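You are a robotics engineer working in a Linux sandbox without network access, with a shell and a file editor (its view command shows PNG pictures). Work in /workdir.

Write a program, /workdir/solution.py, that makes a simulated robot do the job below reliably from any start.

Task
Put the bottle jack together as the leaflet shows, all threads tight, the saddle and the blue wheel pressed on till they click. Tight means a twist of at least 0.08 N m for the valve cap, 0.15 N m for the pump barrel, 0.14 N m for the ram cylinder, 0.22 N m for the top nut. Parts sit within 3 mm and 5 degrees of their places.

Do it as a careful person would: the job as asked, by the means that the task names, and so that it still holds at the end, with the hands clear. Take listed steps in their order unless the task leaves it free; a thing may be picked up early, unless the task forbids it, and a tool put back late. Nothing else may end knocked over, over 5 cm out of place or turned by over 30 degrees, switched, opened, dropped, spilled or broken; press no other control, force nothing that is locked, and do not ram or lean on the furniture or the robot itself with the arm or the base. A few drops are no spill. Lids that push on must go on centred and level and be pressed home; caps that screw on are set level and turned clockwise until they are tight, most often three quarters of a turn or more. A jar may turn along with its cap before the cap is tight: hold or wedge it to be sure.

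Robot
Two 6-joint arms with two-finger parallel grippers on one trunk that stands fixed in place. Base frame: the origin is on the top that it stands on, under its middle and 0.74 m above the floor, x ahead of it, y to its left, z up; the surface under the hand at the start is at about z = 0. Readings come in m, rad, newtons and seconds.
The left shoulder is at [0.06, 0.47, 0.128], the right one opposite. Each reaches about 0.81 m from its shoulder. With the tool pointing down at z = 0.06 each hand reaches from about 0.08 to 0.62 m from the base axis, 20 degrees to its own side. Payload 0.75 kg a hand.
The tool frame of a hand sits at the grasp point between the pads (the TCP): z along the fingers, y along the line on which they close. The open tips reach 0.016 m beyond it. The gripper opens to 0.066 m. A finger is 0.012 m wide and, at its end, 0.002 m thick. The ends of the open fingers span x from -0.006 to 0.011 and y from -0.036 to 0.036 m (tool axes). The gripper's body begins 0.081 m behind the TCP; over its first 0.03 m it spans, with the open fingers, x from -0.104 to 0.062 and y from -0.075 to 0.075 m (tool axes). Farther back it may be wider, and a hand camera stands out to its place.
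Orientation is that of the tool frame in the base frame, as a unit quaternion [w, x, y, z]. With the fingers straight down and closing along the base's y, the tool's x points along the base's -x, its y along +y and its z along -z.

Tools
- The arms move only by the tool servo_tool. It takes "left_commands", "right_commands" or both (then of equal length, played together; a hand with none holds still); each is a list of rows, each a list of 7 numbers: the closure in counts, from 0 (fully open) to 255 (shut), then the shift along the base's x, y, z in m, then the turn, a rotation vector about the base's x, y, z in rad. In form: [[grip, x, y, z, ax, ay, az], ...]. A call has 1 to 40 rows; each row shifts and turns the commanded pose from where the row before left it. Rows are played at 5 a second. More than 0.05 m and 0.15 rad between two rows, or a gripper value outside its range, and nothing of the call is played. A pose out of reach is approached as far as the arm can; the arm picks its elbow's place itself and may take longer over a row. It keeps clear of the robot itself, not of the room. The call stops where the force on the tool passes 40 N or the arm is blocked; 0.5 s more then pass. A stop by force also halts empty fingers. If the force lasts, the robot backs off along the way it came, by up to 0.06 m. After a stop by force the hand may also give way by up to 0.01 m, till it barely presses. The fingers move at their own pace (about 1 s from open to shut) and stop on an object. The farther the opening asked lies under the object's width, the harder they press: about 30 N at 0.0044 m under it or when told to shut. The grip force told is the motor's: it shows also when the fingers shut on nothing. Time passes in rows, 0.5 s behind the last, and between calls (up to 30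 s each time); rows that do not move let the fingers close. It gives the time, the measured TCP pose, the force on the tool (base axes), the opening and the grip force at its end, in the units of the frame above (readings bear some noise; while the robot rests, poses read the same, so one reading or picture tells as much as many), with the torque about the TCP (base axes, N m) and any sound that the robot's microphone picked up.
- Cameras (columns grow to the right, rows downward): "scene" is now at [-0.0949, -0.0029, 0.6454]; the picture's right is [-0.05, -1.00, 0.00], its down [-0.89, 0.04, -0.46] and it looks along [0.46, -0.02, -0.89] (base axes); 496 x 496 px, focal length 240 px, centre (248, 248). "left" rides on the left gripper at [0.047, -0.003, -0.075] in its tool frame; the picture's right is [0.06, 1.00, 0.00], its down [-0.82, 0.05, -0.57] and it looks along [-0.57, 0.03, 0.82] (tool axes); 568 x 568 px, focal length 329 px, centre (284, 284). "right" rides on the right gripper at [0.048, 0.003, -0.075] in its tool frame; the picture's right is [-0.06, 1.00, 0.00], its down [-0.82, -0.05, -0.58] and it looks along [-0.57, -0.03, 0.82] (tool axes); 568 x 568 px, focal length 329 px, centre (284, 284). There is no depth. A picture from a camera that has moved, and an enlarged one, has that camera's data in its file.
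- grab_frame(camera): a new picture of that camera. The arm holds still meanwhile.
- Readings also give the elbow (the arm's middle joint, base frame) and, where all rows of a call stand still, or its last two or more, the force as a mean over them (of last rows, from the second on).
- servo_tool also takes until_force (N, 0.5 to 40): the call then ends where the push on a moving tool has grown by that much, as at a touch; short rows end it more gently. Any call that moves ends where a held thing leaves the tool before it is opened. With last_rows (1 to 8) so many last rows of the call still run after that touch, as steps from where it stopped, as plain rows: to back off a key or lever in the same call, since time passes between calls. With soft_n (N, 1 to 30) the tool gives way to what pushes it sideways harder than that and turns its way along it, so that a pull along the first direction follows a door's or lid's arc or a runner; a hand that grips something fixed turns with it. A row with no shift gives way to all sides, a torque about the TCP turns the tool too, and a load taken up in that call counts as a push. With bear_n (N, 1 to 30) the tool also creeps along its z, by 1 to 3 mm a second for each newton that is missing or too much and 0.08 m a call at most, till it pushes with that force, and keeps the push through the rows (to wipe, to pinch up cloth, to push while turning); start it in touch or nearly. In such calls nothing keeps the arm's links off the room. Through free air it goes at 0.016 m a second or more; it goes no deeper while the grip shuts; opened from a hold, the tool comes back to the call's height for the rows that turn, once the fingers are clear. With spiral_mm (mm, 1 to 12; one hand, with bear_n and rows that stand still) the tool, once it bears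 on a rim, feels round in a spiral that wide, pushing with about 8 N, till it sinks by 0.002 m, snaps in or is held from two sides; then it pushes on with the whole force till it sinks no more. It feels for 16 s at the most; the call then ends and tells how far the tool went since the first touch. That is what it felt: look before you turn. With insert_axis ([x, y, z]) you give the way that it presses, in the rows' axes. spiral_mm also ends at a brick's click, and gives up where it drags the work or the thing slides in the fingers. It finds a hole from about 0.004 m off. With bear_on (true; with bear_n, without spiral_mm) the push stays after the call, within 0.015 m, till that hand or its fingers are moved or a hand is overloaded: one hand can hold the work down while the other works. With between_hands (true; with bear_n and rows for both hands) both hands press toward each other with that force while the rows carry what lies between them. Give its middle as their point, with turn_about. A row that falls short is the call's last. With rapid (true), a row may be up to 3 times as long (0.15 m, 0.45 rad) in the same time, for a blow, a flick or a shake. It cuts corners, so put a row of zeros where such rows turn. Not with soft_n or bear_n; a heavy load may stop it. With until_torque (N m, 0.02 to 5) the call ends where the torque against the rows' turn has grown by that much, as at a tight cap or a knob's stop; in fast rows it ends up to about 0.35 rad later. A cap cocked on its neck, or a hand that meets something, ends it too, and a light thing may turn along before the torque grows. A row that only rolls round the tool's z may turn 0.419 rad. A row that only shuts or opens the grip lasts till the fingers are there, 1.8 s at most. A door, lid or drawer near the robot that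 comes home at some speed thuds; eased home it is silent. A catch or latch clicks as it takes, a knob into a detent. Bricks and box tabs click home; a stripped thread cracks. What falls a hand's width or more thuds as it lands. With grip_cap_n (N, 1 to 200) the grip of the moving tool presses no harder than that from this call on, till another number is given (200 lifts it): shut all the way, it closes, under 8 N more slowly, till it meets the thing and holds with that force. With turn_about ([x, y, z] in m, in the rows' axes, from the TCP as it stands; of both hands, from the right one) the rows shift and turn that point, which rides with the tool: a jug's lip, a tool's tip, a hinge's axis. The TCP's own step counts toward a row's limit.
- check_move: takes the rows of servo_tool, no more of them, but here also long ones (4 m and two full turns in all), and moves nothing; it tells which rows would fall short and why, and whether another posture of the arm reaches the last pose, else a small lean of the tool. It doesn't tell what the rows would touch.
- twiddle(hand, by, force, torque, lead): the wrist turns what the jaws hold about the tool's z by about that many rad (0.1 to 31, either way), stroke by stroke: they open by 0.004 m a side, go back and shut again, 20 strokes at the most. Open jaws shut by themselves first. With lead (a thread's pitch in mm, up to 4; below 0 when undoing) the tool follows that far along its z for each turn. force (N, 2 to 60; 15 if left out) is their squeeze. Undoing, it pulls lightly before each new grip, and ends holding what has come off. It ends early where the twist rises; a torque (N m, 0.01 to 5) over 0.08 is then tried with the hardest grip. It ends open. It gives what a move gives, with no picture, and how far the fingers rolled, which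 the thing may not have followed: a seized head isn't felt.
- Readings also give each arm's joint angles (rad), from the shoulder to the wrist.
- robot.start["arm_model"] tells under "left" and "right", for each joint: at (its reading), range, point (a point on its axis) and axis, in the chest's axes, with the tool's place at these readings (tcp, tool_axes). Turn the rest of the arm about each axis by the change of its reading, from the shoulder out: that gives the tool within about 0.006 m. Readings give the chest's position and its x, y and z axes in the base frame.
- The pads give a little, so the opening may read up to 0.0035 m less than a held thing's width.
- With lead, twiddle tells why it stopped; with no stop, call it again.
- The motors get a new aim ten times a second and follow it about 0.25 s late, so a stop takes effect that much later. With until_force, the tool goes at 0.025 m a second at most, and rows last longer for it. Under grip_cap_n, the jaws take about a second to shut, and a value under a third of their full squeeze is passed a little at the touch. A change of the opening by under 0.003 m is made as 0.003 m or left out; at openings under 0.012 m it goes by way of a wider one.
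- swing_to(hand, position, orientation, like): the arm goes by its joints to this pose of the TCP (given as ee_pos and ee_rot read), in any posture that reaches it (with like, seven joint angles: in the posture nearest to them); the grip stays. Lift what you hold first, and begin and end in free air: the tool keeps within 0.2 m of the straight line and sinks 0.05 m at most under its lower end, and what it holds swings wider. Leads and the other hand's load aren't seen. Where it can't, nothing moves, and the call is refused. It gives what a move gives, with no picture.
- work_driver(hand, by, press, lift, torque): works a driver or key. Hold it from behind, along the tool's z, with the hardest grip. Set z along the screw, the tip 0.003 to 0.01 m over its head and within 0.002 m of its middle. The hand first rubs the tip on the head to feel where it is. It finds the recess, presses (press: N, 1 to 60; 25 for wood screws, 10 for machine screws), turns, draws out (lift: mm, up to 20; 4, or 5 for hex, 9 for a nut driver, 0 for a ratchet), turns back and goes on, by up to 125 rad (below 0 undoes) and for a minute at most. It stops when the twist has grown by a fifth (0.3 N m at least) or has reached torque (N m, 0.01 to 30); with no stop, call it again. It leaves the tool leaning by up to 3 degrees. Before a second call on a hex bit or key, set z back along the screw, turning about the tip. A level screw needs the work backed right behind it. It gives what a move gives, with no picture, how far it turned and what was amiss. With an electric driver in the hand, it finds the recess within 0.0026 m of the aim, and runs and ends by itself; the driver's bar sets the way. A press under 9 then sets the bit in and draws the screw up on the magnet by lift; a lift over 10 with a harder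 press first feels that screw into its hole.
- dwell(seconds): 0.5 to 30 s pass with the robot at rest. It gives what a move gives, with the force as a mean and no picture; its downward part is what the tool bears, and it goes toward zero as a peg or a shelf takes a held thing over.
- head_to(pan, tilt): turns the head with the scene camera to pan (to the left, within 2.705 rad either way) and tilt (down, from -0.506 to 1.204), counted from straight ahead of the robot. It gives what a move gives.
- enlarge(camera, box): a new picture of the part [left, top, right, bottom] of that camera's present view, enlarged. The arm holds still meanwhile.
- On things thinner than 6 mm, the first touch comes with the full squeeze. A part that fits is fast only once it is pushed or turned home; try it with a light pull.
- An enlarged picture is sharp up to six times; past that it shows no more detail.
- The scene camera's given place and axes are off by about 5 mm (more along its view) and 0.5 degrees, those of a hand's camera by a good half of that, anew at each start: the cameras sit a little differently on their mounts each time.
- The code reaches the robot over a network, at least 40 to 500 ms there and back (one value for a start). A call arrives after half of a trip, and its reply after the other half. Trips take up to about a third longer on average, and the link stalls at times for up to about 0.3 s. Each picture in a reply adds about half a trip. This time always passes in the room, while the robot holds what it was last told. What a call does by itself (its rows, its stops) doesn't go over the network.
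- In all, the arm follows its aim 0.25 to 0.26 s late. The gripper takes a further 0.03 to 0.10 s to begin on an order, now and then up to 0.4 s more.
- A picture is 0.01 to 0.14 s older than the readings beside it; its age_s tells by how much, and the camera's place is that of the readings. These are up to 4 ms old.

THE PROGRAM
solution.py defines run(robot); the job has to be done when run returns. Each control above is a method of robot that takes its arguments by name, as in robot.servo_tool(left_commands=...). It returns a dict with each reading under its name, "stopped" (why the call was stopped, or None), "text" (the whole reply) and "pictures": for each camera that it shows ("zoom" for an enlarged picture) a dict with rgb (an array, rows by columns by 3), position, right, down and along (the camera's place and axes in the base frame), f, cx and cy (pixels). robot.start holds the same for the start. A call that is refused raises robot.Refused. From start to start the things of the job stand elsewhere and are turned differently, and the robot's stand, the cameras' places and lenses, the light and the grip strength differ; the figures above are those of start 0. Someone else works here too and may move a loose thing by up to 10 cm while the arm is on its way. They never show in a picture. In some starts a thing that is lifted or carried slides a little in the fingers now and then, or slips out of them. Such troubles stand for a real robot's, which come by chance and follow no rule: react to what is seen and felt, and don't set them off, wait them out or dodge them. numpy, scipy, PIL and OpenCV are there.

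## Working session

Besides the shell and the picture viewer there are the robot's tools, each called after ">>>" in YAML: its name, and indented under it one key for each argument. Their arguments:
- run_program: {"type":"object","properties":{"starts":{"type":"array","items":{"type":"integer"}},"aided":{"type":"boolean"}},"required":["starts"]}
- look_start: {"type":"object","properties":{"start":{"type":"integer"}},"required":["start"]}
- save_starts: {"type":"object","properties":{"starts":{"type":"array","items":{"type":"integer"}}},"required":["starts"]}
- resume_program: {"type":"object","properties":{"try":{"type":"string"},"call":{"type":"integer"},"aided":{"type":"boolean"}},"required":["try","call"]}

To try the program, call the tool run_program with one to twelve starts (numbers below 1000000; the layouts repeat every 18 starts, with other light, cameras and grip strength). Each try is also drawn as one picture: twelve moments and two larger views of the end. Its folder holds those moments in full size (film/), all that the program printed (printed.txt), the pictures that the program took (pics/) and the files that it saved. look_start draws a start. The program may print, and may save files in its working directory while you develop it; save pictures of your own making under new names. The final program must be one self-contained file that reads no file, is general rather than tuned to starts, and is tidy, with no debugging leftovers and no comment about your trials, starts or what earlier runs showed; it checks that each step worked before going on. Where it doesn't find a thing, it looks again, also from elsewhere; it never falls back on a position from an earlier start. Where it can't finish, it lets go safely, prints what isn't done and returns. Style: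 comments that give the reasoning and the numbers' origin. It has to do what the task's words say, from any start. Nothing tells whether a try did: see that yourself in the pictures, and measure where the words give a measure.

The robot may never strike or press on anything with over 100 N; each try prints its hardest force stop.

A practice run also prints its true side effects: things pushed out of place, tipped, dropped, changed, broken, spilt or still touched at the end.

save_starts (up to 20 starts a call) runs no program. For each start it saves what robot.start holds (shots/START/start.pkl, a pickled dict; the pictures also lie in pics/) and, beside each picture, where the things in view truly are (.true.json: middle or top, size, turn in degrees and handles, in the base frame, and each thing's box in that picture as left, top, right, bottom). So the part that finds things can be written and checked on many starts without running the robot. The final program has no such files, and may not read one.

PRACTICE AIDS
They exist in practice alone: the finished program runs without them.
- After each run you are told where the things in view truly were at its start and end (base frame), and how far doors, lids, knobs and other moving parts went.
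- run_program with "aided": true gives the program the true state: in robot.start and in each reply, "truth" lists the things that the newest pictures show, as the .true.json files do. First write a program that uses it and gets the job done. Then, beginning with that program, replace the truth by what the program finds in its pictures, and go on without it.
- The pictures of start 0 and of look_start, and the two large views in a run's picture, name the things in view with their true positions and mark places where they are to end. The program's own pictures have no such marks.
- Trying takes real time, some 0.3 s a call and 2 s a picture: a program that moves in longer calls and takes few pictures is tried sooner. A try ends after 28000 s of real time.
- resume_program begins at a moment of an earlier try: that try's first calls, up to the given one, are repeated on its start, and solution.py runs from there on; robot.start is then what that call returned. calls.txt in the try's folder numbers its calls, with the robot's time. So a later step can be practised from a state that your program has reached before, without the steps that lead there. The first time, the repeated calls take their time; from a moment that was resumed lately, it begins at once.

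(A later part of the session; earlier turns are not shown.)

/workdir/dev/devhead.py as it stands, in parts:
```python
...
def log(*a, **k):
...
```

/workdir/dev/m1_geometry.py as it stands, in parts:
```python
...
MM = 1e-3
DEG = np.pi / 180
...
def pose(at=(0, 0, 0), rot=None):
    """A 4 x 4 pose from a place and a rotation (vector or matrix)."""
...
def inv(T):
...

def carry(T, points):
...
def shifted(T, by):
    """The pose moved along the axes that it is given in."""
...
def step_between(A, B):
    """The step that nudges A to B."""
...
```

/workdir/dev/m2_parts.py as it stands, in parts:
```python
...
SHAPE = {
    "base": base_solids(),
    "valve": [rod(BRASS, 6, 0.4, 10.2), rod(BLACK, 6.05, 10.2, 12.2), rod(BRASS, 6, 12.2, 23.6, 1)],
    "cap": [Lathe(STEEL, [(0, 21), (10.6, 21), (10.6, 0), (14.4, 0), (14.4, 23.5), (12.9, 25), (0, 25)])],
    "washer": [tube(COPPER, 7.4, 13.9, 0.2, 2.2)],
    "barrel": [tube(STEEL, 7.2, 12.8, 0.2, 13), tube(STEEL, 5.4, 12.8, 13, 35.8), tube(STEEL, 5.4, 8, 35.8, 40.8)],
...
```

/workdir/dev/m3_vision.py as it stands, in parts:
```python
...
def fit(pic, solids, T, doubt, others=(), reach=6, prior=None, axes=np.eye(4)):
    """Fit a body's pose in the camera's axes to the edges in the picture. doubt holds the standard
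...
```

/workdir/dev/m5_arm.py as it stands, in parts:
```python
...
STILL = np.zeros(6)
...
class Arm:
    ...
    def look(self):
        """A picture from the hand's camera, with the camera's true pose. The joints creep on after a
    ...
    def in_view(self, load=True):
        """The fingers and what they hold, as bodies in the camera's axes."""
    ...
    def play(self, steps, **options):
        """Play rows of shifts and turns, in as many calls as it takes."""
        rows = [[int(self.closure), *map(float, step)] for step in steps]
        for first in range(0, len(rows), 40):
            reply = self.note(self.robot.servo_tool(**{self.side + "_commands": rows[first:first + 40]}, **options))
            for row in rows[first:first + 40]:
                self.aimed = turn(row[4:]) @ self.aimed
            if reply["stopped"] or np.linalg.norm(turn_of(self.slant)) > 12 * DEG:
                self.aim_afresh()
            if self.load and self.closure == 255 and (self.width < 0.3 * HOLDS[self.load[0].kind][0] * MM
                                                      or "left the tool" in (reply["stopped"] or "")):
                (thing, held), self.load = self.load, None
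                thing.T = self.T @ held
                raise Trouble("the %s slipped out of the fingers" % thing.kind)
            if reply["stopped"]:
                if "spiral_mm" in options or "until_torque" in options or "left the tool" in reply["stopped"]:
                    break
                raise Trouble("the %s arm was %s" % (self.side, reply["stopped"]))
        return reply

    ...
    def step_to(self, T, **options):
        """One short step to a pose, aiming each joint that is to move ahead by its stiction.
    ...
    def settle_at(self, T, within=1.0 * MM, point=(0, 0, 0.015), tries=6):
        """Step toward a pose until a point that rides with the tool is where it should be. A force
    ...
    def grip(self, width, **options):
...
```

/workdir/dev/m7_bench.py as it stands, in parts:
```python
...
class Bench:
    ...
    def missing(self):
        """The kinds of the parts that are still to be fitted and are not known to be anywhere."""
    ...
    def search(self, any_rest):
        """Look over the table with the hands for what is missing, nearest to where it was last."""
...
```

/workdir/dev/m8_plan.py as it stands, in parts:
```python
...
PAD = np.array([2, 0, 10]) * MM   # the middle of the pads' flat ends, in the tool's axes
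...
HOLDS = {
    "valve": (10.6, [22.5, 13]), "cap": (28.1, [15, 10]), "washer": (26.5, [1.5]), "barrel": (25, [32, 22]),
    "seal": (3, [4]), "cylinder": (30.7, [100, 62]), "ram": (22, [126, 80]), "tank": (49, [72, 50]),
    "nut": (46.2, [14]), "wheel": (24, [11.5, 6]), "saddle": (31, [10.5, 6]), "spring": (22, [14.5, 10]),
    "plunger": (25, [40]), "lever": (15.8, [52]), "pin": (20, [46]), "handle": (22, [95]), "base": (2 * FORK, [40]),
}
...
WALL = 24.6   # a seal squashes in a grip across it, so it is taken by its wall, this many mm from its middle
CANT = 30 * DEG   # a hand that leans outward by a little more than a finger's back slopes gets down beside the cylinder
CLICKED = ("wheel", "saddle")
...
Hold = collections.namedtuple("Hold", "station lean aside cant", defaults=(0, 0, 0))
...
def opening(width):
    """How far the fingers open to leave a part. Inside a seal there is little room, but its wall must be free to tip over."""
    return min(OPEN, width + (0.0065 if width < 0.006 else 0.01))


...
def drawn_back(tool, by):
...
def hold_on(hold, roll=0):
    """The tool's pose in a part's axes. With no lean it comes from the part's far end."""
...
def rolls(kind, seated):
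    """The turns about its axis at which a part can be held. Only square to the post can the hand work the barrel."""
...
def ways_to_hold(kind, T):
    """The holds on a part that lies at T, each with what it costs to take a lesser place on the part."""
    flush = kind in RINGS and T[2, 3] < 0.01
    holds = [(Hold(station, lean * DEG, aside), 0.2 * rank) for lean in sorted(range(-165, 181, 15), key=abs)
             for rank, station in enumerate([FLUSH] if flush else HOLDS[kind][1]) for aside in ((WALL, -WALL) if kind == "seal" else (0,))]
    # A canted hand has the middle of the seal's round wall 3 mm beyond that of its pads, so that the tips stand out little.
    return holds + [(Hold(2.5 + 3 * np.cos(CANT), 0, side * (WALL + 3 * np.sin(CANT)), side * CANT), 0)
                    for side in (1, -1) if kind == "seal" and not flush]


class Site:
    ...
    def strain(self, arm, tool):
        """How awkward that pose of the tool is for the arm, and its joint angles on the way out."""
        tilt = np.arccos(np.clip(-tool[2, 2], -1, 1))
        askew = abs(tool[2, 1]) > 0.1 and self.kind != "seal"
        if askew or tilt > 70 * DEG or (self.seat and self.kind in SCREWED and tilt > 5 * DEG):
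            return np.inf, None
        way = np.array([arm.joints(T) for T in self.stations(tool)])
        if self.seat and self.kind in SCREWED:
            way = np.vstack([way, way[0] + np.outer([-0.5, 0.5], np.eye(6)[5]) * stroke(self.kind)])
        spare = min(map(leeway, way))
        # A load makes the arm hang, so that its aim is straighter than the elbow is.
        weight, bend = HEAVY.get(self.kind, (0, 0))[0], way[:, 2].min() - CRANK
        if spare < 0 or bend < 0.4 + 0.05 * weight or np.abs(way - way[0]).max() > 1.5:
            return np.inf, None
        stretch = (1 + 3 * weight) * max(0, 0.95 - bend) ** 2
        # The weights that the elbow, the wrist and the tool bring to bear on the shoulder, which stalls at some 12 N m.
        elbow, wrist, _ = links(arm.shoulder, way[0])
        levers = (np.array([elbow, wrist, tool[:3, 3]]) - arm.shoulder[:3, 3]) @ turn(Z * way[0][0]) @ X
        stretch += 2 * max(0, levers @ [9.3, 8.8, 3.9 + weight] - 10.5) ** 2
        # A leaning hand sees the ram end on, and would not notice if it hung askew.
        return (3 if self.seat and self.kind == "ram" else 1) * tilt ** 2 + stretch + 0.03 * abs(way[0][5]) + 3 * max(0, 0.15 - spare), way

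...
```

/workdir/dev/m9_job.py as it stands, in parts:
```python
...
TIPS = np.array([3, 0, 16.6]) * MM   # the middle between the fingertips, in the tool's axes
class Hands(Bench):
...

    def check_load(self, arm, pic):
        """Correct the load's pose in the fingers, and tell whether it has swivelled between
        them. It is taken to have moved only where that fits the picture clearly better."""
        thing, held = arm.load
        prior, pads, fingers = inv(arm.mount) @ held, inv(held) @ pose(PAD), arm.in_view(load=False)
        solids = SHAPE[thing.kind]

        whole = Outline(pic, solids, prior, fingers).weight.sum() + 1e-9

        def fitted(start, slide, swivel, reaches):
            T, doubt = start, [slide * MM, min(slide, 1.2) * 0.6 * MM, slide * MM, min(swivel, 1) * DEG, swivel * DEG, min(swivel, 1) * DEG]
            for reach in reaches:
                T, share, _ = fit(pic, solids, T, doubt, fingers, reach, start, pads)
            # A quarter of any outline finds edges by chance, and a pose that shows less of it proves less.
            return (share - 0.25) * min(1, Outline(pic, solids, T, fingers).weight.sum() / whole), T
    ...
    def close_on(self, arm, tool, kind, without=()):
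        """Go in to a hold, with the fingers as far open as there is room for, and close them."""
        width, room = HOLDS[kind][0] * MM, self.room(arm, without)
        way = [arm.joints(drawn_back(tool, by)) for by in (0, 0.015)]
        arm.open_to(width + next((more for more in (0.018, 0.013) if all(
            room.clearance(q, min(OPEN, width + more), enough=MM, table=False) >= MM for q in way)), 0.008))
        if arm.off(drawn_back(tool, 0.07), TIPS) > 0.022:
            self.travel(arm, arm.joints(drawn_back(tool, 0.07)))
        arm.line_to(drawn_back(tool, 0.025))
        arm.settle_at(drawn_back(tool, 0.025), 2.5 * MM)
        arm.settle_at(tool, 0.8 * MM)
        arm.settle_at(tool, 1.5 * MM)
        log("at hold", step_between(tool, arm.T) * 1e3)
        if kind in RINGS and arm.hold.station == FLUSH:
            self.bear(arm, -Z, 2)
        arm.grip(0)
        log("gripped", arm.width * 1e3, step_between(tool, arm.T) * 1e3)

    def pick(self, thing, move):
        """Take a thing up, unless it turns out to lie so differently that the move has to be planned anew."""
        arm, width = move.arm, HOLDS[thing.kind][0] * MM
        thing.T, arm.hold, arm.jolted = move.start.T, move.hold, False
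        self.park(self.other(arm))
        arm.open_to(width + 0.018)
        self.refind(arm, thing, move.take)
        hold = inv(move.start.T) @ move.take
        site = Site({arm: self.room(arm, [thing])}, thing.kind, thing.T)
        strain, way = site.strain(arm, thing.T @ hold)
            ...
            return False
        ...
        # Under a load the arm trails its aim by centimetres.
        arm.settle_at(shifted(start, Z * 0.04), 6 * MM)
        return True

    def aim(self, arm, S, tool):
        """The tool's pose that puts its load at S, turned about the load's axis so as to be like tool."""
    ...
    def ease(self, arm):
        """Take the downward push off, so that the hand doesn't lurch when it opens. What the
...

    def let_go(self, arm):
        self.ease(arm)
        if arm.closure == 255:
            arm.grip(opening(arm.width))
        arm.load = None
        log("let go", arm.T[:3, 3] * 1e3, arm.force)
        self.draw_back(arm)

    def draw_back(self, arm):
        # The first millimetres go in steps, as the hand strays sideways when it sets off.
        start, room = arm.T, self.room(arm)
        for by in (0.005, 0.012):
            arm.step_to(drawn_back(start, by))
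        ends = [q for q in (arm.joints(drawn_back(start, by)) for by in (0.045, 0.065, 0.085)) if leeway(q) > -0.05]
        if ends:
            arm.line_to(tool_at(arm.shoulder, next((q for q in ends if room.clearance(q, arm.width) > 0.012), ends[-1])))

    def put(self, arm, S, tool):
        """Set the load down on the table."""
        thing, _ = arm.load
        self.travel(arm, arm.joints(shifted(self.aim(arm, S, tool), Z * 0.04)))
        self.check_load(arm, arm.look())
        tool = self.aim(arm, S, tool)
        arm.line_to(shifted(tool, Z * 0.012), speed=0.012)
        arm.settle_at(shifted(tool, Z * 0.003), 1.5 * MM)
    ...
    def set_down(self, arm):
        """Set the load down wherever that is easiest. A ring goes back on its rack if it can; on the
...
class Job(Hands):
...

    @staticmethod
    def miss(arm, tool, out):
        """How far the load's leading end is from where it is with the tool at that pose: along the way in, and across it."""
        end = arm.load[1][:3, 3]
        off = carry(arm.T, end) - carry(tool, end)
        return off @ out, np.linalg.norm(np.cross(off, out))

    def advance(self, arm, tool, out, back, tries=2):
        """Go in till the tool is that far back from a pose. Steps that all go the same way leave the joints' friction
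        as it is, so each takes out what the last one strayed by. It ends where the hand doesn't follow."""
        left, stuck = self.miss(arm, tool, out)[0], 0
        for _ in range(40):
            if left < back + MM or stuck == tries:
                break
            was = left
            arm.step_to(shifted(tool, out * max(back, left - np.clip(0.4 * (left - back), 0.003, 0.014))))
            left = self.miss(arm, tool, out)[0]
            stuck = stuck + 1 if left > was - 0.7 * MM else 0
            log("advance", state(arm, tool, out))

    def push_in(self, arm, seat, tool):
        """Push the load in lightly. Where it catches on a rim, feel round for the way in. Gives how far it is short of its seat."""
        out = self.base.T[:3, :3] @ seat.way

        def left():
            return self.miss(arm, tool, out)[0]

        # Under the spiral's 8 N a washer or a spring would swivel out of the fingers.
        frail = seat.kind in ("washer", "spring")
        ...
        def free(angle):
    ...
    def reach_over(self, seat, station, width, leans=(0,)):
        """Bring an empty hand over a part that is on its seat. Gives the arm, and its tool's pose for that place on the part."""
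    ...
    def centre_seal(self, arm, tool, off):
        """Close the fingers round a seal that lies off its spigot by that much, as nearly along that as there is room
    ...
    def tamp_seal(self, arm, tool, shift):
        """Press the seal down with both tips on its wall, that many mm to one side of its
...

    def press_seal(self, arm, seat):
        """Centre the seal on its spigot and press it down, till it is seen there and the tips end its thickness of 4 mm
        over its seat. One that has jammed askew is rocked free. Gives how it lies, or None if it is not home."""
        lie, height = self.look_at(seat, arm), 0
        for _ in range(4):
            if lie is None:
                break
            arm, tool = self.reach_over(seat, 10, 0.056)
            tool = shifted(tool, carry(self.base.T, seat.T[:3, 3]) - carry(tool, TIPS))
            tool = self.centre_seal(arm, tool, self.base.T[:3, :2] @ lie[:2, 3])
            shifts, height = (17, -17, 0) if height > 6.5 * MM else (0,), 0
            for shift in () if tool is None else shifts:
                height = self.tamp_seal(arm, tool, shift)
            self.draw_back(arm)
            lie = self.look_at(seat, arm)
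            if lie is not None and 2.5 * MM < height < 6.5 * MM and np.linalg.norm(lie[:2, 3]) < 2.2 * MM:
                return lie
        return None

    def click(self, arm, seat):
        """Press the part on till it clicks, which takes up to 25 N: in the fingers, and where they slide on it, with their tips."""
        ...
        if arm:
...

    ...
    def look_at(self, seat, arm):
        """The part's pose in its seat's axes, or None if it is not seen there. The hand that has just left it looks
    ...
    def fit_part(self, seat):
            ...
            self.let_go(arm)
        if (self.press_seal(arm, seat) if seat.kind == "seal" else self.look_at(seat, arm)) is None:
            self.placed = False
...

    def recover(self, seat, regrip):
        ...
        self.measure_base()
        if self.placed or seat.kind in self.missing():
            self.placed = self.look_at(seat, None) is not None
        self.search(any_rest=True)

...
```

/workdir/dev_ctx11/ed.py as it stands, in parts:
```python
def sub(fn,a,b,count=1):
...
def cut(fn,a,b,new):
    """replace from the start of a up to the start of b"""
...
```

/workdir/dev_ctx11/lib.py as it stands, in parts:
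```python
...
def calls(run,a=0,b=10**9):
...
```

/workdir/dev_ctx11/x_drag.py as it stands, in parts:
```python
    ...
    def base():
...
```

```bash
cd /workdir/dev; cp -r /workdir/dev /workdir/dev_ctx12; cat > /tmp/t.py <<'E'
from ed import *
sub('m8_plan.py','"seal": (3, [4])','"seal": (4.5, [4])')
sub('m8_plan.py','''CANT = 30 * DEG   # a hand that leans outward by a little more than a finger's back slopes gets down beside the cylinder''',
'''# A hand that leans outward by more than a finger's back slopes, 26 degrees, gets down beside the cylinder. It has the
# wall, 4 mm wide and 5 high, by two corners then, and the nearer it squeezes along their diagonal the less the wall rolls.
CANT = 38 * DEG''')
sub('m8_plan.py','0.0065 if width < 0.006 else 0.01','0.006 if width < 0.0075 else 0.01')
sub('m8_plan.py','''    # A canted hand has the middle of the seal's round wall 3 mm beyond that of its pads, so that the tips stand out little.
    return holds + [(Hold(2.5 + 3 * np.cos(CANT), 0, side * (WALL + 3 * np.sin(CANT)), side * CANT), 0)''',
'''    # A canted hand has the middle of the wall 1.3 mm beyond that of its pads, so that the tips stand out little.
    return holds + [(Hold(2.5 + 1.3 * np.cos(CANT), 0, side * (WALL + 1.3 * np.sin(CANT)), side * CANT), 0)''')
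sub('m8_plan.py','''        return (3 if self.seat and self.kind == "ram" else 1) * tilt ** 2 + stretch''',
'''        leaning = 3 if self.seat and self.kind == "ram" else 0.6 if self.kind == "seal" else 1
        return leaning * tilt ** 2 + stretch''')
sub('m5_arm.py','''            if self.load and self.closure == 255 and (self.width < 0.3 * HOLDS[self.load[0].kind][0] * MM
                                                      or "left the tool" in (reply["stopped"] or "")):''',
'''            if self.load and (self.width < 0.3 * HOLDS[self.load[0].kind][0] * MM or "left the tool" in (reply["stopped"] or "")):''')
f='m9_job.py'
sub(f,'''    def check_load(self, arm, pic):''','''    @staticmethod
    def seal_in_hand(arm, pic, held, twists, slide):
        """How well a seal is seen near that pose in the fingers, and its pose there. It may have
        slid by some mm, and rolled about its wall by about one of these angles, far side up."""
        fingers, pads = arm.in_view(load=False), inv(held) @ pose(PAD)

        def fitted(start, twist, swivel, reaches):
            T = prior = start @ pads @ pose(rot=np.array([twist, swivel, 0]) * DEG) @ inv(pads)
            for reach in reaches:
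                T, share, _ = fit(pic, SHAPE["seal"], T, [slide * MM] * 3 + [5 * DEG] * 3, fingers, reach, prior, pads)
            return share, T

        trials = [fitted(inv(arm.mount) @ held, -np.sign(held[1, 3]) * twist, 0, (12, 7, 4)) for twist in twists]
        # The fit is apt to catch on the wrong one of the ring's close edges, which leaves the share under 0.68.
        for _ in range(4):
            share, T = max(trials, key=lambda trial: trial[0])
            trials += [fitted(T, *turns, (7, 4)) for turns in ((5, 0), (-5, 0), (0, 6), (0, -6)) if share < 0.68]
        log("seal in hand", share, arm.width * 1e3, step_between(pose(PAD), arm.mount @ T @ pads) * ([1e3] * 3 + [1 / DEG] * 3), pic=pic, kind="seal", held=held, seen=arm.mount @ T, mount=arm.mount, width=arm.width)
        return share, arm.mount @ T

    def check_seal(self, arm, pic):
        """Correct the seal's pose in the fingers, and tell whether it has left the one that it was meant to have."""
        thing, held = arm.load
        share, seen = self.seal_in_hand(arm, pic, held, (0, 10, 20, 30, 40), 2)
        arm.load = thing, seen if share > 0.55 else held
        return share < 0.55 or seen[:3, 2] @ inv(hold_on(arm.hold))[:3, 2] < np.cos(12 * DEG)

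    def check_load(self, arm, pic):''')
sub(f,'''        thing, held = arm.load
        prior, pads, fingers''','''        thing, held = arm.load
        if thing.kind == "seal":
            return self.check_seal(arm, pic)
        prior, pads, fingers''')
sub(f,'''        arm.grip(0)
        log("gripped"''','''        # Under the full squeeze the fingers' edges would sink into a seal; 2 mm under its width gives some 12 N.
        arm.grip(0 if kind != "seal" else 0.004 if arm.hold.cant else 0.0025)
        log("gripped"''')
sub(f,'''        arm.settle_at(shifted(start, Z * 0.04), 6 * MM)
        return True''','''        arm.settle_at(shifted(start, Z * 0.04), 6 * MM)
        if thing.kind == "seal" and self.check_seal(arm, arm.look()):
            self.set_down(arm)
        return arm.load is not None''')
sub(f,'''        """Take a thing up, unless it turns out to lie so differently that the move has to be planned anew."""''',
'''        """Take a thing up, unless it turns out to lie so differently that the
        move has to be planned anew. A seal that hangs askew is put back."""''')
cut(f,'''    def let_go(self, arm):''','''    def draw_back(self, arm):''','''    def let_go(self, arm):
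        self.ease(arm)
        load, arm.load, width = arm.load, None, arm.width
        if load or arm.closure == 255:
            arm.grip(opening(width))
        log("let go", arm.T[:3, 3] * 1e3, arm.force)
        if load and load[0].kind == "seal":
            self.shed_seal(arm, shifted(load[1], Y * np.sign(load[1][1, 3]) * (arm.width - width) / 2))
        self.draw_back(arm)

    def shed_seal(self, arm, held):
        """Rubber may cling to the finger inside it, at that pose. Its weight peels
        it off by and by, so the hand waits at its place till it is seen to be gone."""
        start = arm.T
        for _ in range(6):
            for by in (0.005, 0.012):
                arm.step_to(drawn_back(start, by))
            share, held = self.seal_in_hand(arm, arm.look(), held, (0, -12, -24, -36), 1)
            if share < 0.6:
                return
            arm.settle_at(start)
            arm.play([STILL] * 40)

''')
cut(f,'''    def press_seal(self, arm, seat):''','''    def click(self, arm, seat):''','''    def press_seal(self, arm, seat):
        """Centre the seal on its spigot and press it down, till the tips end its thickness of 4 mm over
        its seat and it is not seen to lie aside. One that has jammed askew is rocked free. Tells whether it is home."""
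        lie, height = self.look_at(seat, arm), 0
        for _ in range(4):
            arm, tool = self.reach_over(seat, 10, 0.056)
            tool = shifted(tool, carry(self.base.T, seat.T[:3, 3]) - carry(tool, TIPS))
            tool = self.centre_seal(arm, tool, np.zeros(3) if lie is None else self.base.T[:3, :2] @ lie[:2, 3])
            shifts, height = (17, -17, 0) if height > 6.5 * MM else (0,), 0
            for shift in () if tool is None else shifts:
                height = self.tamp_seal(arm, tool, shift)
            self.draw_back(arm)
            lie = self.look_at(seat, arm)
            if 2.5 * MM < height < 6.5 * MM and (lie is None or np.linalg.norm(lie[:2, 3]) < 2.2 * MM):
                return True
            if lie is None and height < 2.5 * MM:
                break
        return False

''')
sub(f,'''        if (self.press_seal(arm, seat) if seat.kind == "seal" else self.look_at(seat, arm)) is None:''',
'''        if not (self.press_seal(arm, seat) if seat.kind == "seal" else self.look_at(seat, arm) is not None):''')
sub(f,'''        if self.placed or seat.kind in self.missing():
            self.placed = self.look_at(seat, None) is not None
        self.search(any_rest=True)''','''        if seat.kind != "seal" and (self.placed or seat.kind in self.missing()):
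            self.placed = self.look_at(seat, None) is not None
        self.search(any_rest=True)
        # A thin seal is hard to tell from the edges of its seat. If it is nowhere else, the fingers feel for it there.
        self.placed |= seat.kind == "seal" and "seal" in self.missing()''')
E
python3 - < /tmp/t.py; cat show.sh; cat t_fake.py | head -60; W=170 ./show.sh 044_start85 "advance|bear|travel|saved|base|trim" | awk -F'[][]' '$2>0' | grep -n -E "TROUBLE|stroke|reach" | tail -40
```

```text
#!/bin/bash
# usage: show.sh run [grep -v pattern]
sed -e 's/np.float64//g; s/array//g; s/  */ /g; s/\[ /[/g; s/ \]/]/g; s/fingers rolled/rolled/' /workdir/runs/$1*/log.txt | cut -c1-${W:-200} | grep -v -E "${2:-base 0|at hold|before|let go}"
"""Control-flow smoke test with a kinematic stand-in robot; vision is skipped."""
from lib import *
import traceback
class Fake:
    class Refused(Exception): pass
    def __init__(self,job):
        self.job=job; self.n=0; self.rows=0
        self.T={s:tool_at(SHOULDER[s],a.read) for s,a in job.arms.items()}; self.w={s:a.width for s,a in job.arms.items()}
        self.floor=0; self.turn=0
    def servo_tool(self,**k):
        self.n+=1; stopped=None
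        for s in self.T:
            rows=k.get(s+'_commands',[])
            assert len(rows)<=40
            for r in rows:
                m=3 if k.get('rapid') else 1
                assert np.linalg.norm(r[1:4])<=0.05*m and np.linalg.norm(r[4:])<=0.15*m,r
                assert 0<=r[0]<=255
                self.T[s]=pose(self.T[s][:3,3]+r[1:4],turn(r[4:])@self.T[s][:3,:3]); self.rows+=1
                self.w[s]=0.066*(1-r[0]/255) if r[0]<255 else HOLDS[self.kind()][0]*MM
            if rows and 'bear_n' in k and self.job.to_fit and self.job.arms[s].load:
                a=self.job.arms[s]; seat=self.job.to_fit[0]; out=self.job.base.T[:3,:3]@seat.way
                off=(a.T@a.load[1]-self.job.base.T@seat.entry)[:3,3]
                if np.linalg.norm(np.cross(off,out))<0.005: self.T[s]=shifted(self.T[s],-out*max(0,off@out-seat.short))
            if rows and 'until_torque' in k:
                self.turn+=1
                if self.turn>3:
                    stopped='stopped by torque'
                    for r in rows[::-1]: self.T[s]=pose(self.T[s][:3,3]-r[1:4],turn(r[4:]).T@self.T[s][:3,:3])
            elif 'bear_n' in k: self.turn=0
        out=dict(clock=self.rows*0.2+self.n*0.7,stopped=stopped,text='heard: snap' if k.get('bear_n',0)>15 else '')
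        for s,T in self.T.items():
            x,y,z,w=Rotation.from_matrix(T[:3,:3]).as_quat()
            out.update({s+'_ee_pos':T[:3,3],s+'_ee_rot':[w,x,y,z],s+'_width':self.w[s],s+'_force':[0,0,0],s+'_moment':np.zeros(3)})
        return out
    def kind(self): return self.cur
def setup(state):
    job=restore(Job,None,'/workdir/runs/'+state)
    for a in job.arms.values(): a.read=PARKED[a.side]-a.offsets; a.aim_afresh(); a.load=None
    r=Fake(job); job.robot=r
    for a in job.arms.values(): a.robot=r
    return job,r
Arm.look=lambda self:None
Hands.check_load=lambda self,arm,pic:False
Hands.check_base=lambda self,arm,pic,earlier=None:self.base.T
def refind(self,arm,thing,tool):
    self.robot.cur=thing.kind; self.travel(arm,self.lookout(arm,thing,tool))
Hands.refind=refind
LIES=[]
Job.look_at=lambda self,seat,arm:(LIES.pop(0) if LIES and seat.kind=='seal' else np.eye(4))
H=[]
_p=Hands.press
def press(self,arm,tool,force,done=lambda:False):
    arm.step_to(shifted(tool,Z*0.004)); return H.pop(0) if H else 0.004
Hands.press=press
import lib
lib.save=lambda *a:None
STICTION[:]=0
if __name__=='__main__':
    job,r=setup(sys.argv[1])
74:[179] TROUBLE the valve has swivelled in the fingers
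90:[259] strokes -1.571 3.120
91:[268] stroke 3.123 twist -0.000 -0.010 off [-0.72 -0.69 -1.33] [-1.18 -1.76 -1.62] sq [0.34 -0.17] [1.9 -2.8 2.6] 27.700 0
92:[276] stroke 6.244 twist -0.000 0.020 off [-0.18 -0.57 -1.57] [-0.61 -1.05 -1.09] sq [0.73 -0.37] [-3.7 2.6 11.3] 27.700 0
93:[284] stroke 9.363 twist -0.080 -0.049 off [0.18 0.14 -0.5] [-0.03 -0.31 -0.78] sq [0.7 -0.36] [0.4 -0.2 8.8] 27.400 0
94:[291] stroke 12.481 twist 0.010 -0.011 off [-0.12 0.18 -0.95] [0.43 -0.73 -1.21] sq [1.12 -0.57] [-4.3 3.8 -0.8] 27.400 0
95:[299] stroke 15.600 twist -0.020 -0.062 off [-0.13 0.41 -0.19] [-0.03 -0.61 -0.69] sq [0.99 -0.51] [-2.3 2. 2.3] 27.300 0
96:[307] stroke 16.955 twist -0.030 -0.070 off [-0.41 -0.04 -1.64] [0.59 -0.63 -0.22] sq [0.98 -0.56] [-3.2 2.6 0.1] 27.700 0
97:[316] stroke 19.152 twist -0.010 0.100 off [-0.63 -0.36 -0.66] [-0.06 -1.34 -0.52] sq [1.03 -0.53] [1.3 -0.2 -1.2] 28.000 stopped in row 19 (l 0
98:[322] stroke 19.164 twist -0.000 -0.020 off [0.18 0.41 0.26] [-0.04 0.11 -0.01] sq [1.03 -0.53] [-0.7 -0.7 0.8] 27.700 stopped in row 3 (le 0
105:[351] TROUBLE the fingers did not close on the cap
117:[406] TROUBLE the cap does not go in
129:[470] strokes -1.571 2.200
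130:[476] stroke 3.115 twist -0.010 -0.068 off [-1.83 -0.64 -0.62] [0.24 1.35 -0.76] sq [0.32 0.5] [-2.3 1.9 1.5] 27.300 0
131:[483] stroke 6.230 twist -0.020 -0.009 off [-0.82 0.43 0.12] [2.76 -0.58 -0.81] sq [0.87 0.63] [2.7 -3.1 3.1] 27.200 0
132:[490] stroke 9.343 twist 0.020 -0.060 off [-0.59 0.26 0.69] [2.29 -0.15 -0.61] sq [1.07 0.96] [4.7 -3.2 -0.8] 27.200 0
133:[498] stroke 12.457 twist -0.010 -0.059 off [-0.73 -0.05 -0.06] [1.73 -0.17 -0.75] sq [1.15 0.96] [1.8 -2.8 5.7] 27.300 0
134:[505] stroke 15.575 twist 0.040 0.020 off [0.48 0.07 0.19] [3.69 -0.77 -1.01] sq [1.13 0.87] [2.7 -1.9 5.6] 27.200 0
135:[512] stroke 16.949 twist -0.060 -0.050 off [-0.71 0.36 -0.46] [0.73 0.43 -0.29] sq [2.34 0.9] [-2.6 3.3 3.1] 27.300 0
136:[520] stroke 18.956 twist 0.061 -0.009 off [-0.26 -0.06 0.6] [-0.16 1.47 -0.63] sq [1.86 1.25] [-0.1 -1.1 -0.6] 27.900 stopped in row 14 (l 0
137:[526] stroke 18.992 twist -0.020 0.170 off [-0.78 0.9 -0.25] [0.2 -0.04 -0.2] sq [1.86 1.25] [-0.9 0.9 1.4] 28.000 stopped in row 4 (le 0
150:[574] TROUBLE the washer does not go in
154:[594] TROUBLE the washer has swivelled in the fingers
182:[712] TROUBLE the fingers did not close on the barrel
191:[752] TROUBLE the fingers did not close on the barrel
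200:[792] TROUBLE the fingers did not close on the barrel
209:[832] TROUBLE the fingers did not close on the barrel
218:[872] TROUBLE the fingers did not close on the barrel
227:[912] TROUBLE the fingers did not close on the barrel
```

```bash
cd /workdir/dev; W=170 ./show.sh 044_start85 "advance|bear|travel|saved|^\S+ base|trim" | awk -F'[][]' '($2>=322 && $2<=406) || ($2>=660 && $2<=800)'; for d in ../runs/044_* ../runs/043_*; do grep -B3 "did not close on the \(cap\|barrel\|cyl\|nut\)" $d/log.txt | grep -E "TROUBLE|stroke|gripped" | cut -c1-60 | tr '\n' '|' | cut -c1-400; echo $d; done
```

```text
[322] stroke 19.164 twist -0.000 -0.020 off [0.18 0.41 0.26] [-0.04 0.11 -0.01] sq [1.03 -0.53] [-0.7 -0.7 0.8] 27.700 stopped in row 3 (le 0
[323] let go [309.96 185.2 48.23] [-0.75 0.76 -1.04]
[328] seated cap 0.503 0.503 [-0.02 -0.19 -0.48] 0.289
[328] plan cap 0.111 left tilts [0, 0] to [260.24 152.06 23.5] cam [-0.87 0.5] hold (15, 0.0, 0)
[331] refind cap 0.909 [-5.42 0.38 0.] -0.000
[350] at hold [-2.15 1.82 -46.26 9.51 -10.72 3.13]
[351] gripped 0.000 [-2.27 1.52 -44.97 4.14 -7.77 1.34]
[351] TROUBLE the fingers did not close on the cap
[352] let go [138.85 343.6 69.87] [1.61 -1.67 0.24]
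[364] refresh True []
[364] stock []
[367] measure base 0.661 [0.11 0.25 -0.59 0.24 0.14 0.28]
[367] plan cap 0.117 left tilts [0, 0] to [260.32 151.81 23.5] cam [-0.87 0.5] hold (15, 0.0, 0)
[370] refind cap 0.904 [-5.39 0.12 0.] -0.001
[378] at hold [-0.63 0.6 0.1 1.75 -0.33 -0.55]
[379] gripped 27.300 [-0.58 0.65 0.08 -0.9 -1.42 -3.18]
[385] load cap 27.300 ((0.67), ([0.27, 0.76, -0.35, -0.01, 0.07, 0.])) ((0.75), ([0.49, 0.92, -0.79, -0.44, 0.31, 0.02]))
[391] load cap 27.300 ((0.76), ([-0.04, 0.04, 0.1 , -0.02, -0.01, 0.])) ((0.75), ([-0.07, 0.04, 0.17, -0.11, -0.04, 0.]))
[403] spiral left 10.7 side [-6.46 0.22 0.] tilt [0.9 -0.12 -0.34] F [-1.85 5.59 9.73] w 27.3 the left tool went since the first touch: [-0.0034, -0.0009, -0.0003]
[405] spiral left 8.8 side [-15.65 5.11 0.] tilt [0.22 -1.21 0.45] F [0.32 0.07 9.34] w 27.3 the left tool went since the first touch: [-0.0093, 0.0054, -0.0021]
[406] TROUBLE the cap does not go in
[664] seated washer 0.593 0.593 [-0.08 -0.09 1.13] 0.171
[664] plan barrel 0.658 right tilts [30, 30] to [175. -254.5 12.6] cam [0.71 -0.5] hold (32, 2.0943951023931953, 0)
[668] other way 0.632
[668] refind barrel 0.841 [-1.32 -2.12 0.] 0.874
[675] at hold [-0.24 0.31 -0.42 -2.06 -1.47 -3.6]
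[676] gripped 24.300 [-0.91 0.11 -0.39 0.04 -5.98 -5.23]
[682] load barrel 24.300 ((0.68), ([-1. , -0.41, 0.23, -0.03, 0.14, 0.04])) ((0.73), ([-1.55, -0.49, 0.75, 0. , -0.57, -0.01]))
[685] put left 0.1 side [1.74 0.3 0.] tilt [-0.1 -0.09 0.28] F [-0.05 0.25 1.52] w 24.3 
[686] let go [176.04 -279.16 19.86] [0.51 1.28 1.74]
[689] plan barrel 2.160 right tilts [30, 60] to [150. 0. 0.] cam [0.49 0.09] hold (22, -1.0471975511965976, 0)
[692] other way 0.761
[692] refind barrel 0.878 [-0.33 -1.88 0.] -0.827
[711] at hold [1.64 -0.51 -36.52 -4.82 8.77 -8.31]
[712] gripped 0.000 [1.51 -0.85 -36.78 0.24 9.75 -9.78]
[712] TROUBLE the fingers did not close on the barrel
[713] let go [174.79 -301.46 52.87] [0.58 0.11 1.32]
[725] refresh True []
[725] stock []
[728] measure base 0.683 [-0.01 -0.57 -0.37 0.23 0.11 -0.02]
[728] plan barrel 2.323 right tilts [30, 60] to [150. 0. 0.] cam [0.49 0.09] hold (22, -1.0471975511965976, 0)
[732] other way 0.737
[732] refind barrel 0.879 [1.94 -7.14 0.] -0.494
[751] at hold [3.46 -1.84 -42.69 -20.69 57.67 -22.64]
[752] gripped 0.000 [3.49 -1.98 -42.54 -19.17 58.93 -22.25]
[752] TROUBLE the fingers did not close on the barrel
[753] let go [173.5 -303.55 58.57] [0.86 0.07 0.19]
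[765] refresh True []
[765] stock []
[768] measure base 0.681 [0.18 -0.15 -0.4 0.09 0.15 -0.02]
[768] plan barrel 2.297 right tilts [30, 60] to [150. 0. 0.] cam [0.49 0.09] hold (22, -1.0471975511965976, 0)
[772] other way 0.775
[772] refind barrel 0.905 [1.85 -7.1 0.] -0.517
[791] at hold [1.98 -0.23 -38.9 -25.97 20.8 -16.07]
[792] gripped 0.000 [1.95 -0.51 -39.08 -24.22 25.38 -15.54]
[792] TROUBLE the fingers did not close on the barrel
[793] let go [173.84 -302.6 53.83] [-0.76 -0.16 0.7]
../runs/044_start73
[243] gripped 0.000 [ 0.27  0.15  0.65  0.97 -0.54 -5.03]|[243] TROUBLE the fingers did not close on the cap|
../runs/044_start75
[334] gripped 0.000 [-0.07  0.06 -0.45 -0.76 -0.66 -5.52]|[334] TROUBLE the fingers did not close on the cap|
../runs/044_start76
../runs/044_start77
../runs/044_start79
[137] gripped 0.000 [ 0.59 -0.15  0.5   2.82 -2.12  2.34]|[137] TROUBLE the fingers did not close on the cap|
../runs/044_start80
[429] gripped 0.000 [-0.16  0.01 -0.2  -1.89 -0.52  0.12]|[429] TROUBLE the fingers did not close on the barrel|
../runs/044_start83
../runs/044_start84
[351] gripped 0.000 [ -2.27   1.52 -44.97   4.14  -7.77   1.|[351] TROUBLE the fingers did not close on the cap|[712] gripped 0.000 [  1.51  -0.85 -36.78   0.24   9.75  -9.|[712] TROUBLE the fingers did not close on the barrel|[752] gripped 0.000 [  3.49  -1.98 -42.54 -19.17  58.93 -22.|[752] TROUBLE the fingers did not close on the barrel|[792] gripped 0.000 [  1.95  -0.51 -39.08 -24.22  25.38 -1
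../runs/044_start85
../runs/044_start86
../runs/044_start87
[862] gripped 0.000 [ -5.83   6.68  -5.83 -15.   -19.77 -24.|[862] TROUBLE the fingers did not close on the cylinder|
../runs/044_start88
[200] strokes -1.571 2.800|[209] stroke 3.129 twist 0.010 -0.030 off [-0.66 -1.09 -2.16|[216] TROUBLE the fingers did not close on the cap|
../runs/043_start54
[1152] stroke 3.027 twist 0.029 0.051 off [-0.13 -0.31 -2.57|[1160] stroke 3.244 twist -0.019 0.050 off [-0.17 -0.54 -2.2|[1168] stroke 3.474 twist -0.028 0.020 off [-1.02 -0.52 -2.3|[1175] TROUBLE the fingers did not close on the barrel|
../runs/043_start55
../runs/043_start58
../runs/043_start60
../runs/043_start62
../runs/043_start63
../runs/043_start67
../runs/043_start70
```

```bash
cd /workdir/dev; export OMP_NUM_THREADS=1; cat > /tmp/t.py <<'E'
from lib import *
for a,b,s in ((331,352,'left'),(692,713,'right')):
  for c in calls('044_start85',a,b):
    k=c[2]; r=c[3]
    if c[1]!='servo_tool': print(c[0],c[1]); continue
    rows=np.array(k[s+'_commands'])
    print(c[0],len(rows),int(rows[0,0]),(rows[:,1:4].sum(0)*1e3).round(1),(rows[:,4:].sum(0)/DEG).round(1),'pos',(np.array(r[s+'_ee_pos'])*1e3).round(1),'F',r[s+'_force'],np.array(r[s+'_joint angles']).round(2),r['stopped'])
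E
python3 - < /tmp/t.py; grep -A1 -E "^\[(33[2-9]|69[3-9])\]" ../runs/044_start85/replies.txt | grep -v "^\[" | cut -c1-260 | grep -i -E "short|reach|limit|block" | head
```

```text
331 grab_frame
332 6 77 [ -6.7   4.1 -58.5] [1.9 1.2 0.4] pos [135.8 344.3  74. ] F [0.4, 1.2, 2.3] [ 0.99 -0.62  0.    2.65  0.03  1.1   0.64] None
333 2 77 [ -2.6  -0.6 -22.5] [0.7 0.4 0.2] pos [135.8 344.4  73.9] F [0.4, 1.0, 2.5] [ 0.99 -0.62  0.    2.65  0.03  1.1   0.64] None
334 2 77 [ -2.6  -0.7 -22.4] [0.7 0.4 0.2] pos [135.7 344.5  73.8] F [0.5, 0.3, 2.3] [ 0.99 -0.62  0.    2.65  0.03  1.1   0.64] None
335 2 77 [ -2.5  -0.8 -22.3] [0.7 0.2 0.2] pos [135.6 344.6  73.6] F [1.1, -0.1, 2.0] [ 0.99 -0.62  0.    2.65  0.03  1.09  0.64] None
336 2 77 [ -2.5  -1.  -22.1] [0.7 0.3 0.2] pos [135.5 344.7  73.5] F [-0.4, 0.4, 1.7] [ 0.99 -0.62  0.    2.65  0.03  1.09  0.64] None
337 2 77 [ -2.4  -1.1 -22. ] [0.7 0.3 0.2] pos [135.2 344.7  73.3] F [0.5, 0.6, 2.4] [ 0.99 -0.62  0.    2.65  0.03  1.09  0.64] None
338 2 77 [ -2.1  -1.1 -21.8] [0.7 0.2 0.2] pos [135.1 344.8  73.2] F [-0.2, 0.7, 1.9] [ 0.99 -0.62  0.    2.65  0.03  1.09  0.64] None
339 4 77 [ -1.6  -1.2 -46.8] [0.8 0.1 0.4] pos [135.  344.9  73.2] F [0.5, 0.3, 1.6] [ 0.99 -0.62  0.    2.65  0.03  1.09  0.64] None
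340 4 77 [ -1.4  -1.3 -46.8] [0.8 0.1 0.3] pos [135.  344.9  73.1] F [0.5, 1.3, 2.0] [ 0.99 -0.62  0.    2.65  0.03  1.09  0.64] None
341 4 77 [ -1.5  -1.4 -46.7] [ 0.8 -0.   0.4] pos [134.9 345.   73. ] F [0.5, -0.3, 1.4] [ 0.99 -0.62  0.    2.65  0.03  1.09  0.64] None
342 4 77 [ -1.4  -1.5 -46.6] [ 0.7 -0.   0.4] pos [134.9 345.   72.9] F [0.5, 0.4, 1.8] [ 0.99 -0.62  0.    2.65  0.03  1.09  0.64] None
343 4 77 [ -1.3  -1.4 -46.5] [ 0.7 -0.1  0.3] pos [134.8 345.   72.9] F [-0.2, 1.1, 1.4] [ 0.99 -0.62  0.    2.65  0.03  1.09  0.64] None
344 4 77 [ -1.2  -1.4 -46.5] [ 0.7 -0.1  0.3] pos [134.8 345.1  72.8] F [0.3, -0.3, 0.8] [ 0.99 -0.62  0.    2.65  0.03  1.09  0.64] None
345 4 77 [ -1.2  -1.5 -46.4] [ 0.7 -0.1  0.3] pos [135.  345.1  72.6] F [-0.2, 1.1, 1.5] [ 0.99 -0.62  0.    2.65  0.03  1.09  0.64] None
346 4 77 [ -1.4  -1.5 -46.2] [ 0.7 -0.1  0.3] pos [135.  345.2  72.6] F [0.0, 1.8, 0.9] [ 0.99 -0.62  0.    2.65  0.03  1.09  0.64] None
347 4 77 [ -1.4  -1.6 -46.2] [ 0.7 -0.1  0.3] pos [135.  345.2  72.5] F [0.0, 0.1, 1.0] [ 0.99 -0.62  0.    2.65  0.03  1.09  0.64] None
348 4 77 [ -1.4  -1.6 -46.1] [ 0.7 -0.1  0.3] pos [134.9 345.2  72.5] F [0.2, -0.1, 1.2] [ 0.99 -0.62  0.    2.65  0.03  1.09  0.64] None
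349 4 77 [ -1.3  -1.6 -46.1] [0.6 0.1 0.4] pos [134.9 345.2  72.4] F [0.3, 0.8, 1.1] [ 0.99 -0.62  0.    2.65  0.03  1.09  0.64] None
350 4 77 [ -1.3  -1.6 -46. ] [0.6 0.1 0.4] pos [135.  344.9  72. ] F [-0.9, -0.7, 1.6] [ 0.99 -0.61  0.    2.65  0.03  1.09  0.64] None
351 1 255 [0. 0. 0.] [0. 0. 0.] pos [135.  344.6  70.7] F [1.3, -2.5, 0.3] [ 0.99 -0.6   0.    2.66  0.03  1.09  0.64] None
352 1 230 [0. 0. 0.] [0. 0. 0.] pos [134.8 344.6  70.6] F [1.8, -1.5, 1.0] [ 1.   -0.6   0.    2.66  0.03  1.09  0.64] None
692 grab_frame
693 6 89 [ -1.2  15.7 -46.4] [-1.5  1.2 -1.5] pos [ 178.4 -298.9   62.1] F [0.2, 0.1, 2.9] [ 0.5  -0.54  0.    2.78  0.76  0.75  1.55] None
694 1 89 [  0.7   4.1 -12.2] [-0.7  0.7 -0.9] pos [ 178.3 -299.    61.9] F [0.5, 0.0, 2.8] [ 0.5  -0.54  0.    2.78  0.76  0.75  1.55] None
695 1 89 [  0.8   4.2 -12. ] [-0.8  0.5 -0.8] pos [ 178.5 -298.8   61.3] F [0.1, -1.1, 2.0] [ 0.5  -0.54  0.    2.78  0.76  0.75  1.56] None
696 1 89 [  0.6   4.  -11.4] [-0.6  0.4 -0.5] pos [ 178.4 -298.8   61.1] F [0.5, -0.6, 2.2] [ 0.5  -0.54  0.    2.78  0.76  0.75  1.56] None
697 1 89 [  0.7   4.  -11.2] [-0.6  0.4 -0.5] pos [ 178.3 -298.9   61. ] F [1.1, -0.7, 1.3] [ 0.5  -0.54  0.    2.78  0.76  0.75  1.56] None
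698 1 89 [  0.8   4.1 -11.1] [-0.7  0.4 -0.5] pos [ 178.3 -298.9   60.9] F [0.7, -1.3, 2.4] [ 0.5  -0.54  0.    2.78  0.76  0.75  1.56] None
699 1 89 [  0.8   4.1 -11. ] [-0.7  0.3 -0.5] pos [ 178.2 -299.    60.8] F [-0.1, -1.3, 1.3] [ 0.5  -0.54  0.    2.78  0.76  0.75  1.56] None
700 3 89 [  1.9  16.3 -33.2] [-1.1 -0.1 -0.5] pos [ 178.1 -299.    61. ] F [0.0, 0.5, 2.3] [ 0.5  -0.54  0.    2.78  0.76  0.75  1.56] None
701 3 89 [  2.   16.3 -33.4] [-1.1 -0.2 -0.5] pos [ 178.1 -299.1   61. ] F [0.9, -0.6, 2.1] [ 0.5  -0.54  0.    2.78  0.76  0.75  1.56] None
702 3 89 [  2.   16.4 -33.4] [-1.  -0.3 -0.6] pos [ 178.  -299.1   60.9] F [-0.1, -0.5, 0.1] [ 0.5  -0.54  0.    2.78  0.76  0.75  1.56] None
703 3 89 [  2.1  16.4 -33.3] [-1.  -0.4 -0.6] pos [ 177.9 -299.1   60.8] F [0.9, -1.2, 2.2] [ 0.5  -0.54  0.    2.78  0.76  0.74  1.56] None
704 3 89 [  2.2  16.4 -33.2] [-0.9 -0.6 -0.6] pos [ 177.9 -299.2   60.7] F [0.1, -1.3, 1.4] [ 0.5  -0.54  0.    2.78  0.76  0.74  1.56] None
705 3 89 [  2.2  16.5 -33.1] [-0.8 -0.7 -0.6] pos [ 177.8 -299.2   60.7] F [-0.3, -0.9, 1.4] [ 0.5  -0.54  0.    2.78  0.76  0.74  1.56] None
706 3 89 [  2.3  16.5 -33.1] [-0.6  0.4 -0.7] pos [ 177.8 -299.2   60.6] F [-0.2, -0.7, 1.5] [ 0.5  -0.54  0.    2.78  0.76  0.74  1.56] None
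707 3 89 [  2.3  16.5 -33. ] [-0.7  0.3 -0.7] pos [ 177.7 -299.2   60.6] F [0.1, -2.0, 0.7] [ 0.5  -0.54  0.    2.78  0.76  0.74  1.56] None
708 3 89 [  2.4  16.5 -33. ] [-0.7  0.2 -0.7] pos [ 177.7 -299.3   60.5] F [-0.2, 0.4, 1.7] [ 0.5  -0.54  0.    2.78  0.76  0.74  1.56] None
709 3 89 [  2.4  16.6 -32.9] [-0.7  0.2 -0.7] pos [ 177.7 -299.2   60.2] F [-0.5, -1.4, 0.7] [ 0.5  -0.54  0.    2.78  0.76  0.74  1.56] None
710 3 89 [  2.4  16.5 -32.6] [-0.7  0.1 -0.7] pos [ 177.6 -299.2   60.2] F [0.1, -1.2, 0.4] [ 0.5  -0.54  0.    2.78  0.76  0.74  1.56] None
711 3 89 [  2.5  16.5 -32.6] [-0.7  0.  -0.7] pos [ 177.6 -299.2   60.2] F [0.5, -1.3, 1.3] [ 0.5  -0.54  0.    2.78  0.76  0.74  1.56] None
712 1 255 [0. 0. 0.] [0. 0. 0.] pos [ 177.3 -299.4   60.4] F [-1.4, 0.5, 1.1] [ 0.5  -0.54  0.    2.78  0.76  0.75  1.55] None
713 1 230 [0. 0. 0.] [0. 0. 0.] pos [ 177.2 -299.    60.4] F [0.5, -0.2, 0.5] [ 0.5  -0.54  0.    2.78  0.77  0.75  1.55] None
    clock: 568.0 | left_ee_pos: [0.1358, 0.3443, 0.074] | left_force: [0.4, 1.2, 2.3] | left_moment: [0.14, 0.0, -0.06] | left_width: 0.0457 | left_grasp_force: 0.0 | left hand out of reach, approached as far as the arm can: row 4 (row 4: the arm would meet th
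    clock: 568.8 | left_ee_pos: [0.1358, 0.3444, 0.0739] | left_force: [0.4, 1.0, 2.5] | left_moment: [0.16, 0.01, 0.0] | left_width: 0.0457 | left_grasp_force: 0.1 | left hand out of reach, approached as far as the arm can: row 1 (row 1: the arm would meet th
    clock: 569.6 | left_ee_pos: [0.1357, 0.3445, 0.0738] | left_force: [0.5, 0.3, 2.3] | left_moment: [0.12, 0.03, -0.04] | left_width: 0.0457 | left_grasp_force: 0.0 | left hand out of reach, approached as far as the arm can: row 1 (row 1: the arm would meet 
    clock: 570.5 | left_ee_pos: [0.1356, 0.3446, 0.0736] | left_force: [1.1, -0.1, 2.0] | left_moment: [0.13, 0.03, -0.03] | left_width: 0.0457 | left_grasp_force: 0.0 | left hand out of reach, approached as far as the arm can: row 1 (row 1: the arm would meet
    clock: 571.3 | left_ee_pos: [0.1355, 0.3447, 0.0735] | left_force: [-0.4, 0.4, 1.7] | left_moment: [0.14, 0.03, 0.01] | left_width: 0.0457 | left_grasp_force: 0.1 | left hand out of reach, approached as far as the arm can: row 1 (row 1: the arm would meet 
    clock: 572.1 | left_ee_pos: [0.1352, 0.3447, 0.0733] | left_force: [0.5, 0.6, 2.4] | left_moment: [0.12, 0.05, -0.01] | left_width: 0.0457 | left_grasp_force: 0.1 | left hand out of reach, approached as far as the arm can: row 1 (row 1: the arm would meet 
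    clock: 573.0 | left_ee_pos: [0.1351, 0.3448, 0.0732] | left_force: [-0.2, 0.7, 1.9] | left_moment: [0.1, 0.01, -0.03] | left_width: 0.0457 | left_grasp_force: 0.0 | left hand out of reach, approached as far as the arm can: row 1 (row 1: the arm would meet 
    clock: 573.8 | left_ee_pos: [0.135, 0.3449, 0.0732] | left_force: [0.5, 0.3, 1.6] | left_moment: [0.09, 0.02, -0.04] | left_width: 0.0457 | left_grasp_force: 0.0 | left hand out of reach, approached as far as the arm can: row 1 (row 1: the arm would meet t
    clock: 1167.9 | right_ee_pos: [0.1784, -0.2989, 0.0621] | right_force: [0.2, 0.1, 2.9] | right_moment: [-0.07, 0.09, 0.1] | right_width: 0.0433 | right_grasp_force: 0.0 | right hand out of reach, approached as far as the arm can: row 5 (row 5: the arm woul
    clock: 1168.8 | right_ee_pos: [0.1783, -0.299, 0.0619] | right_force: [0.5, 0.0, 2.8] | right_moment: [-0.07, 0.08, 0.12] | right_width: 0.0433 | right_grasp_force: 0.0 | right hand out of reach, approached as far as the arm can: row 1 (row 1: the arm woul
```

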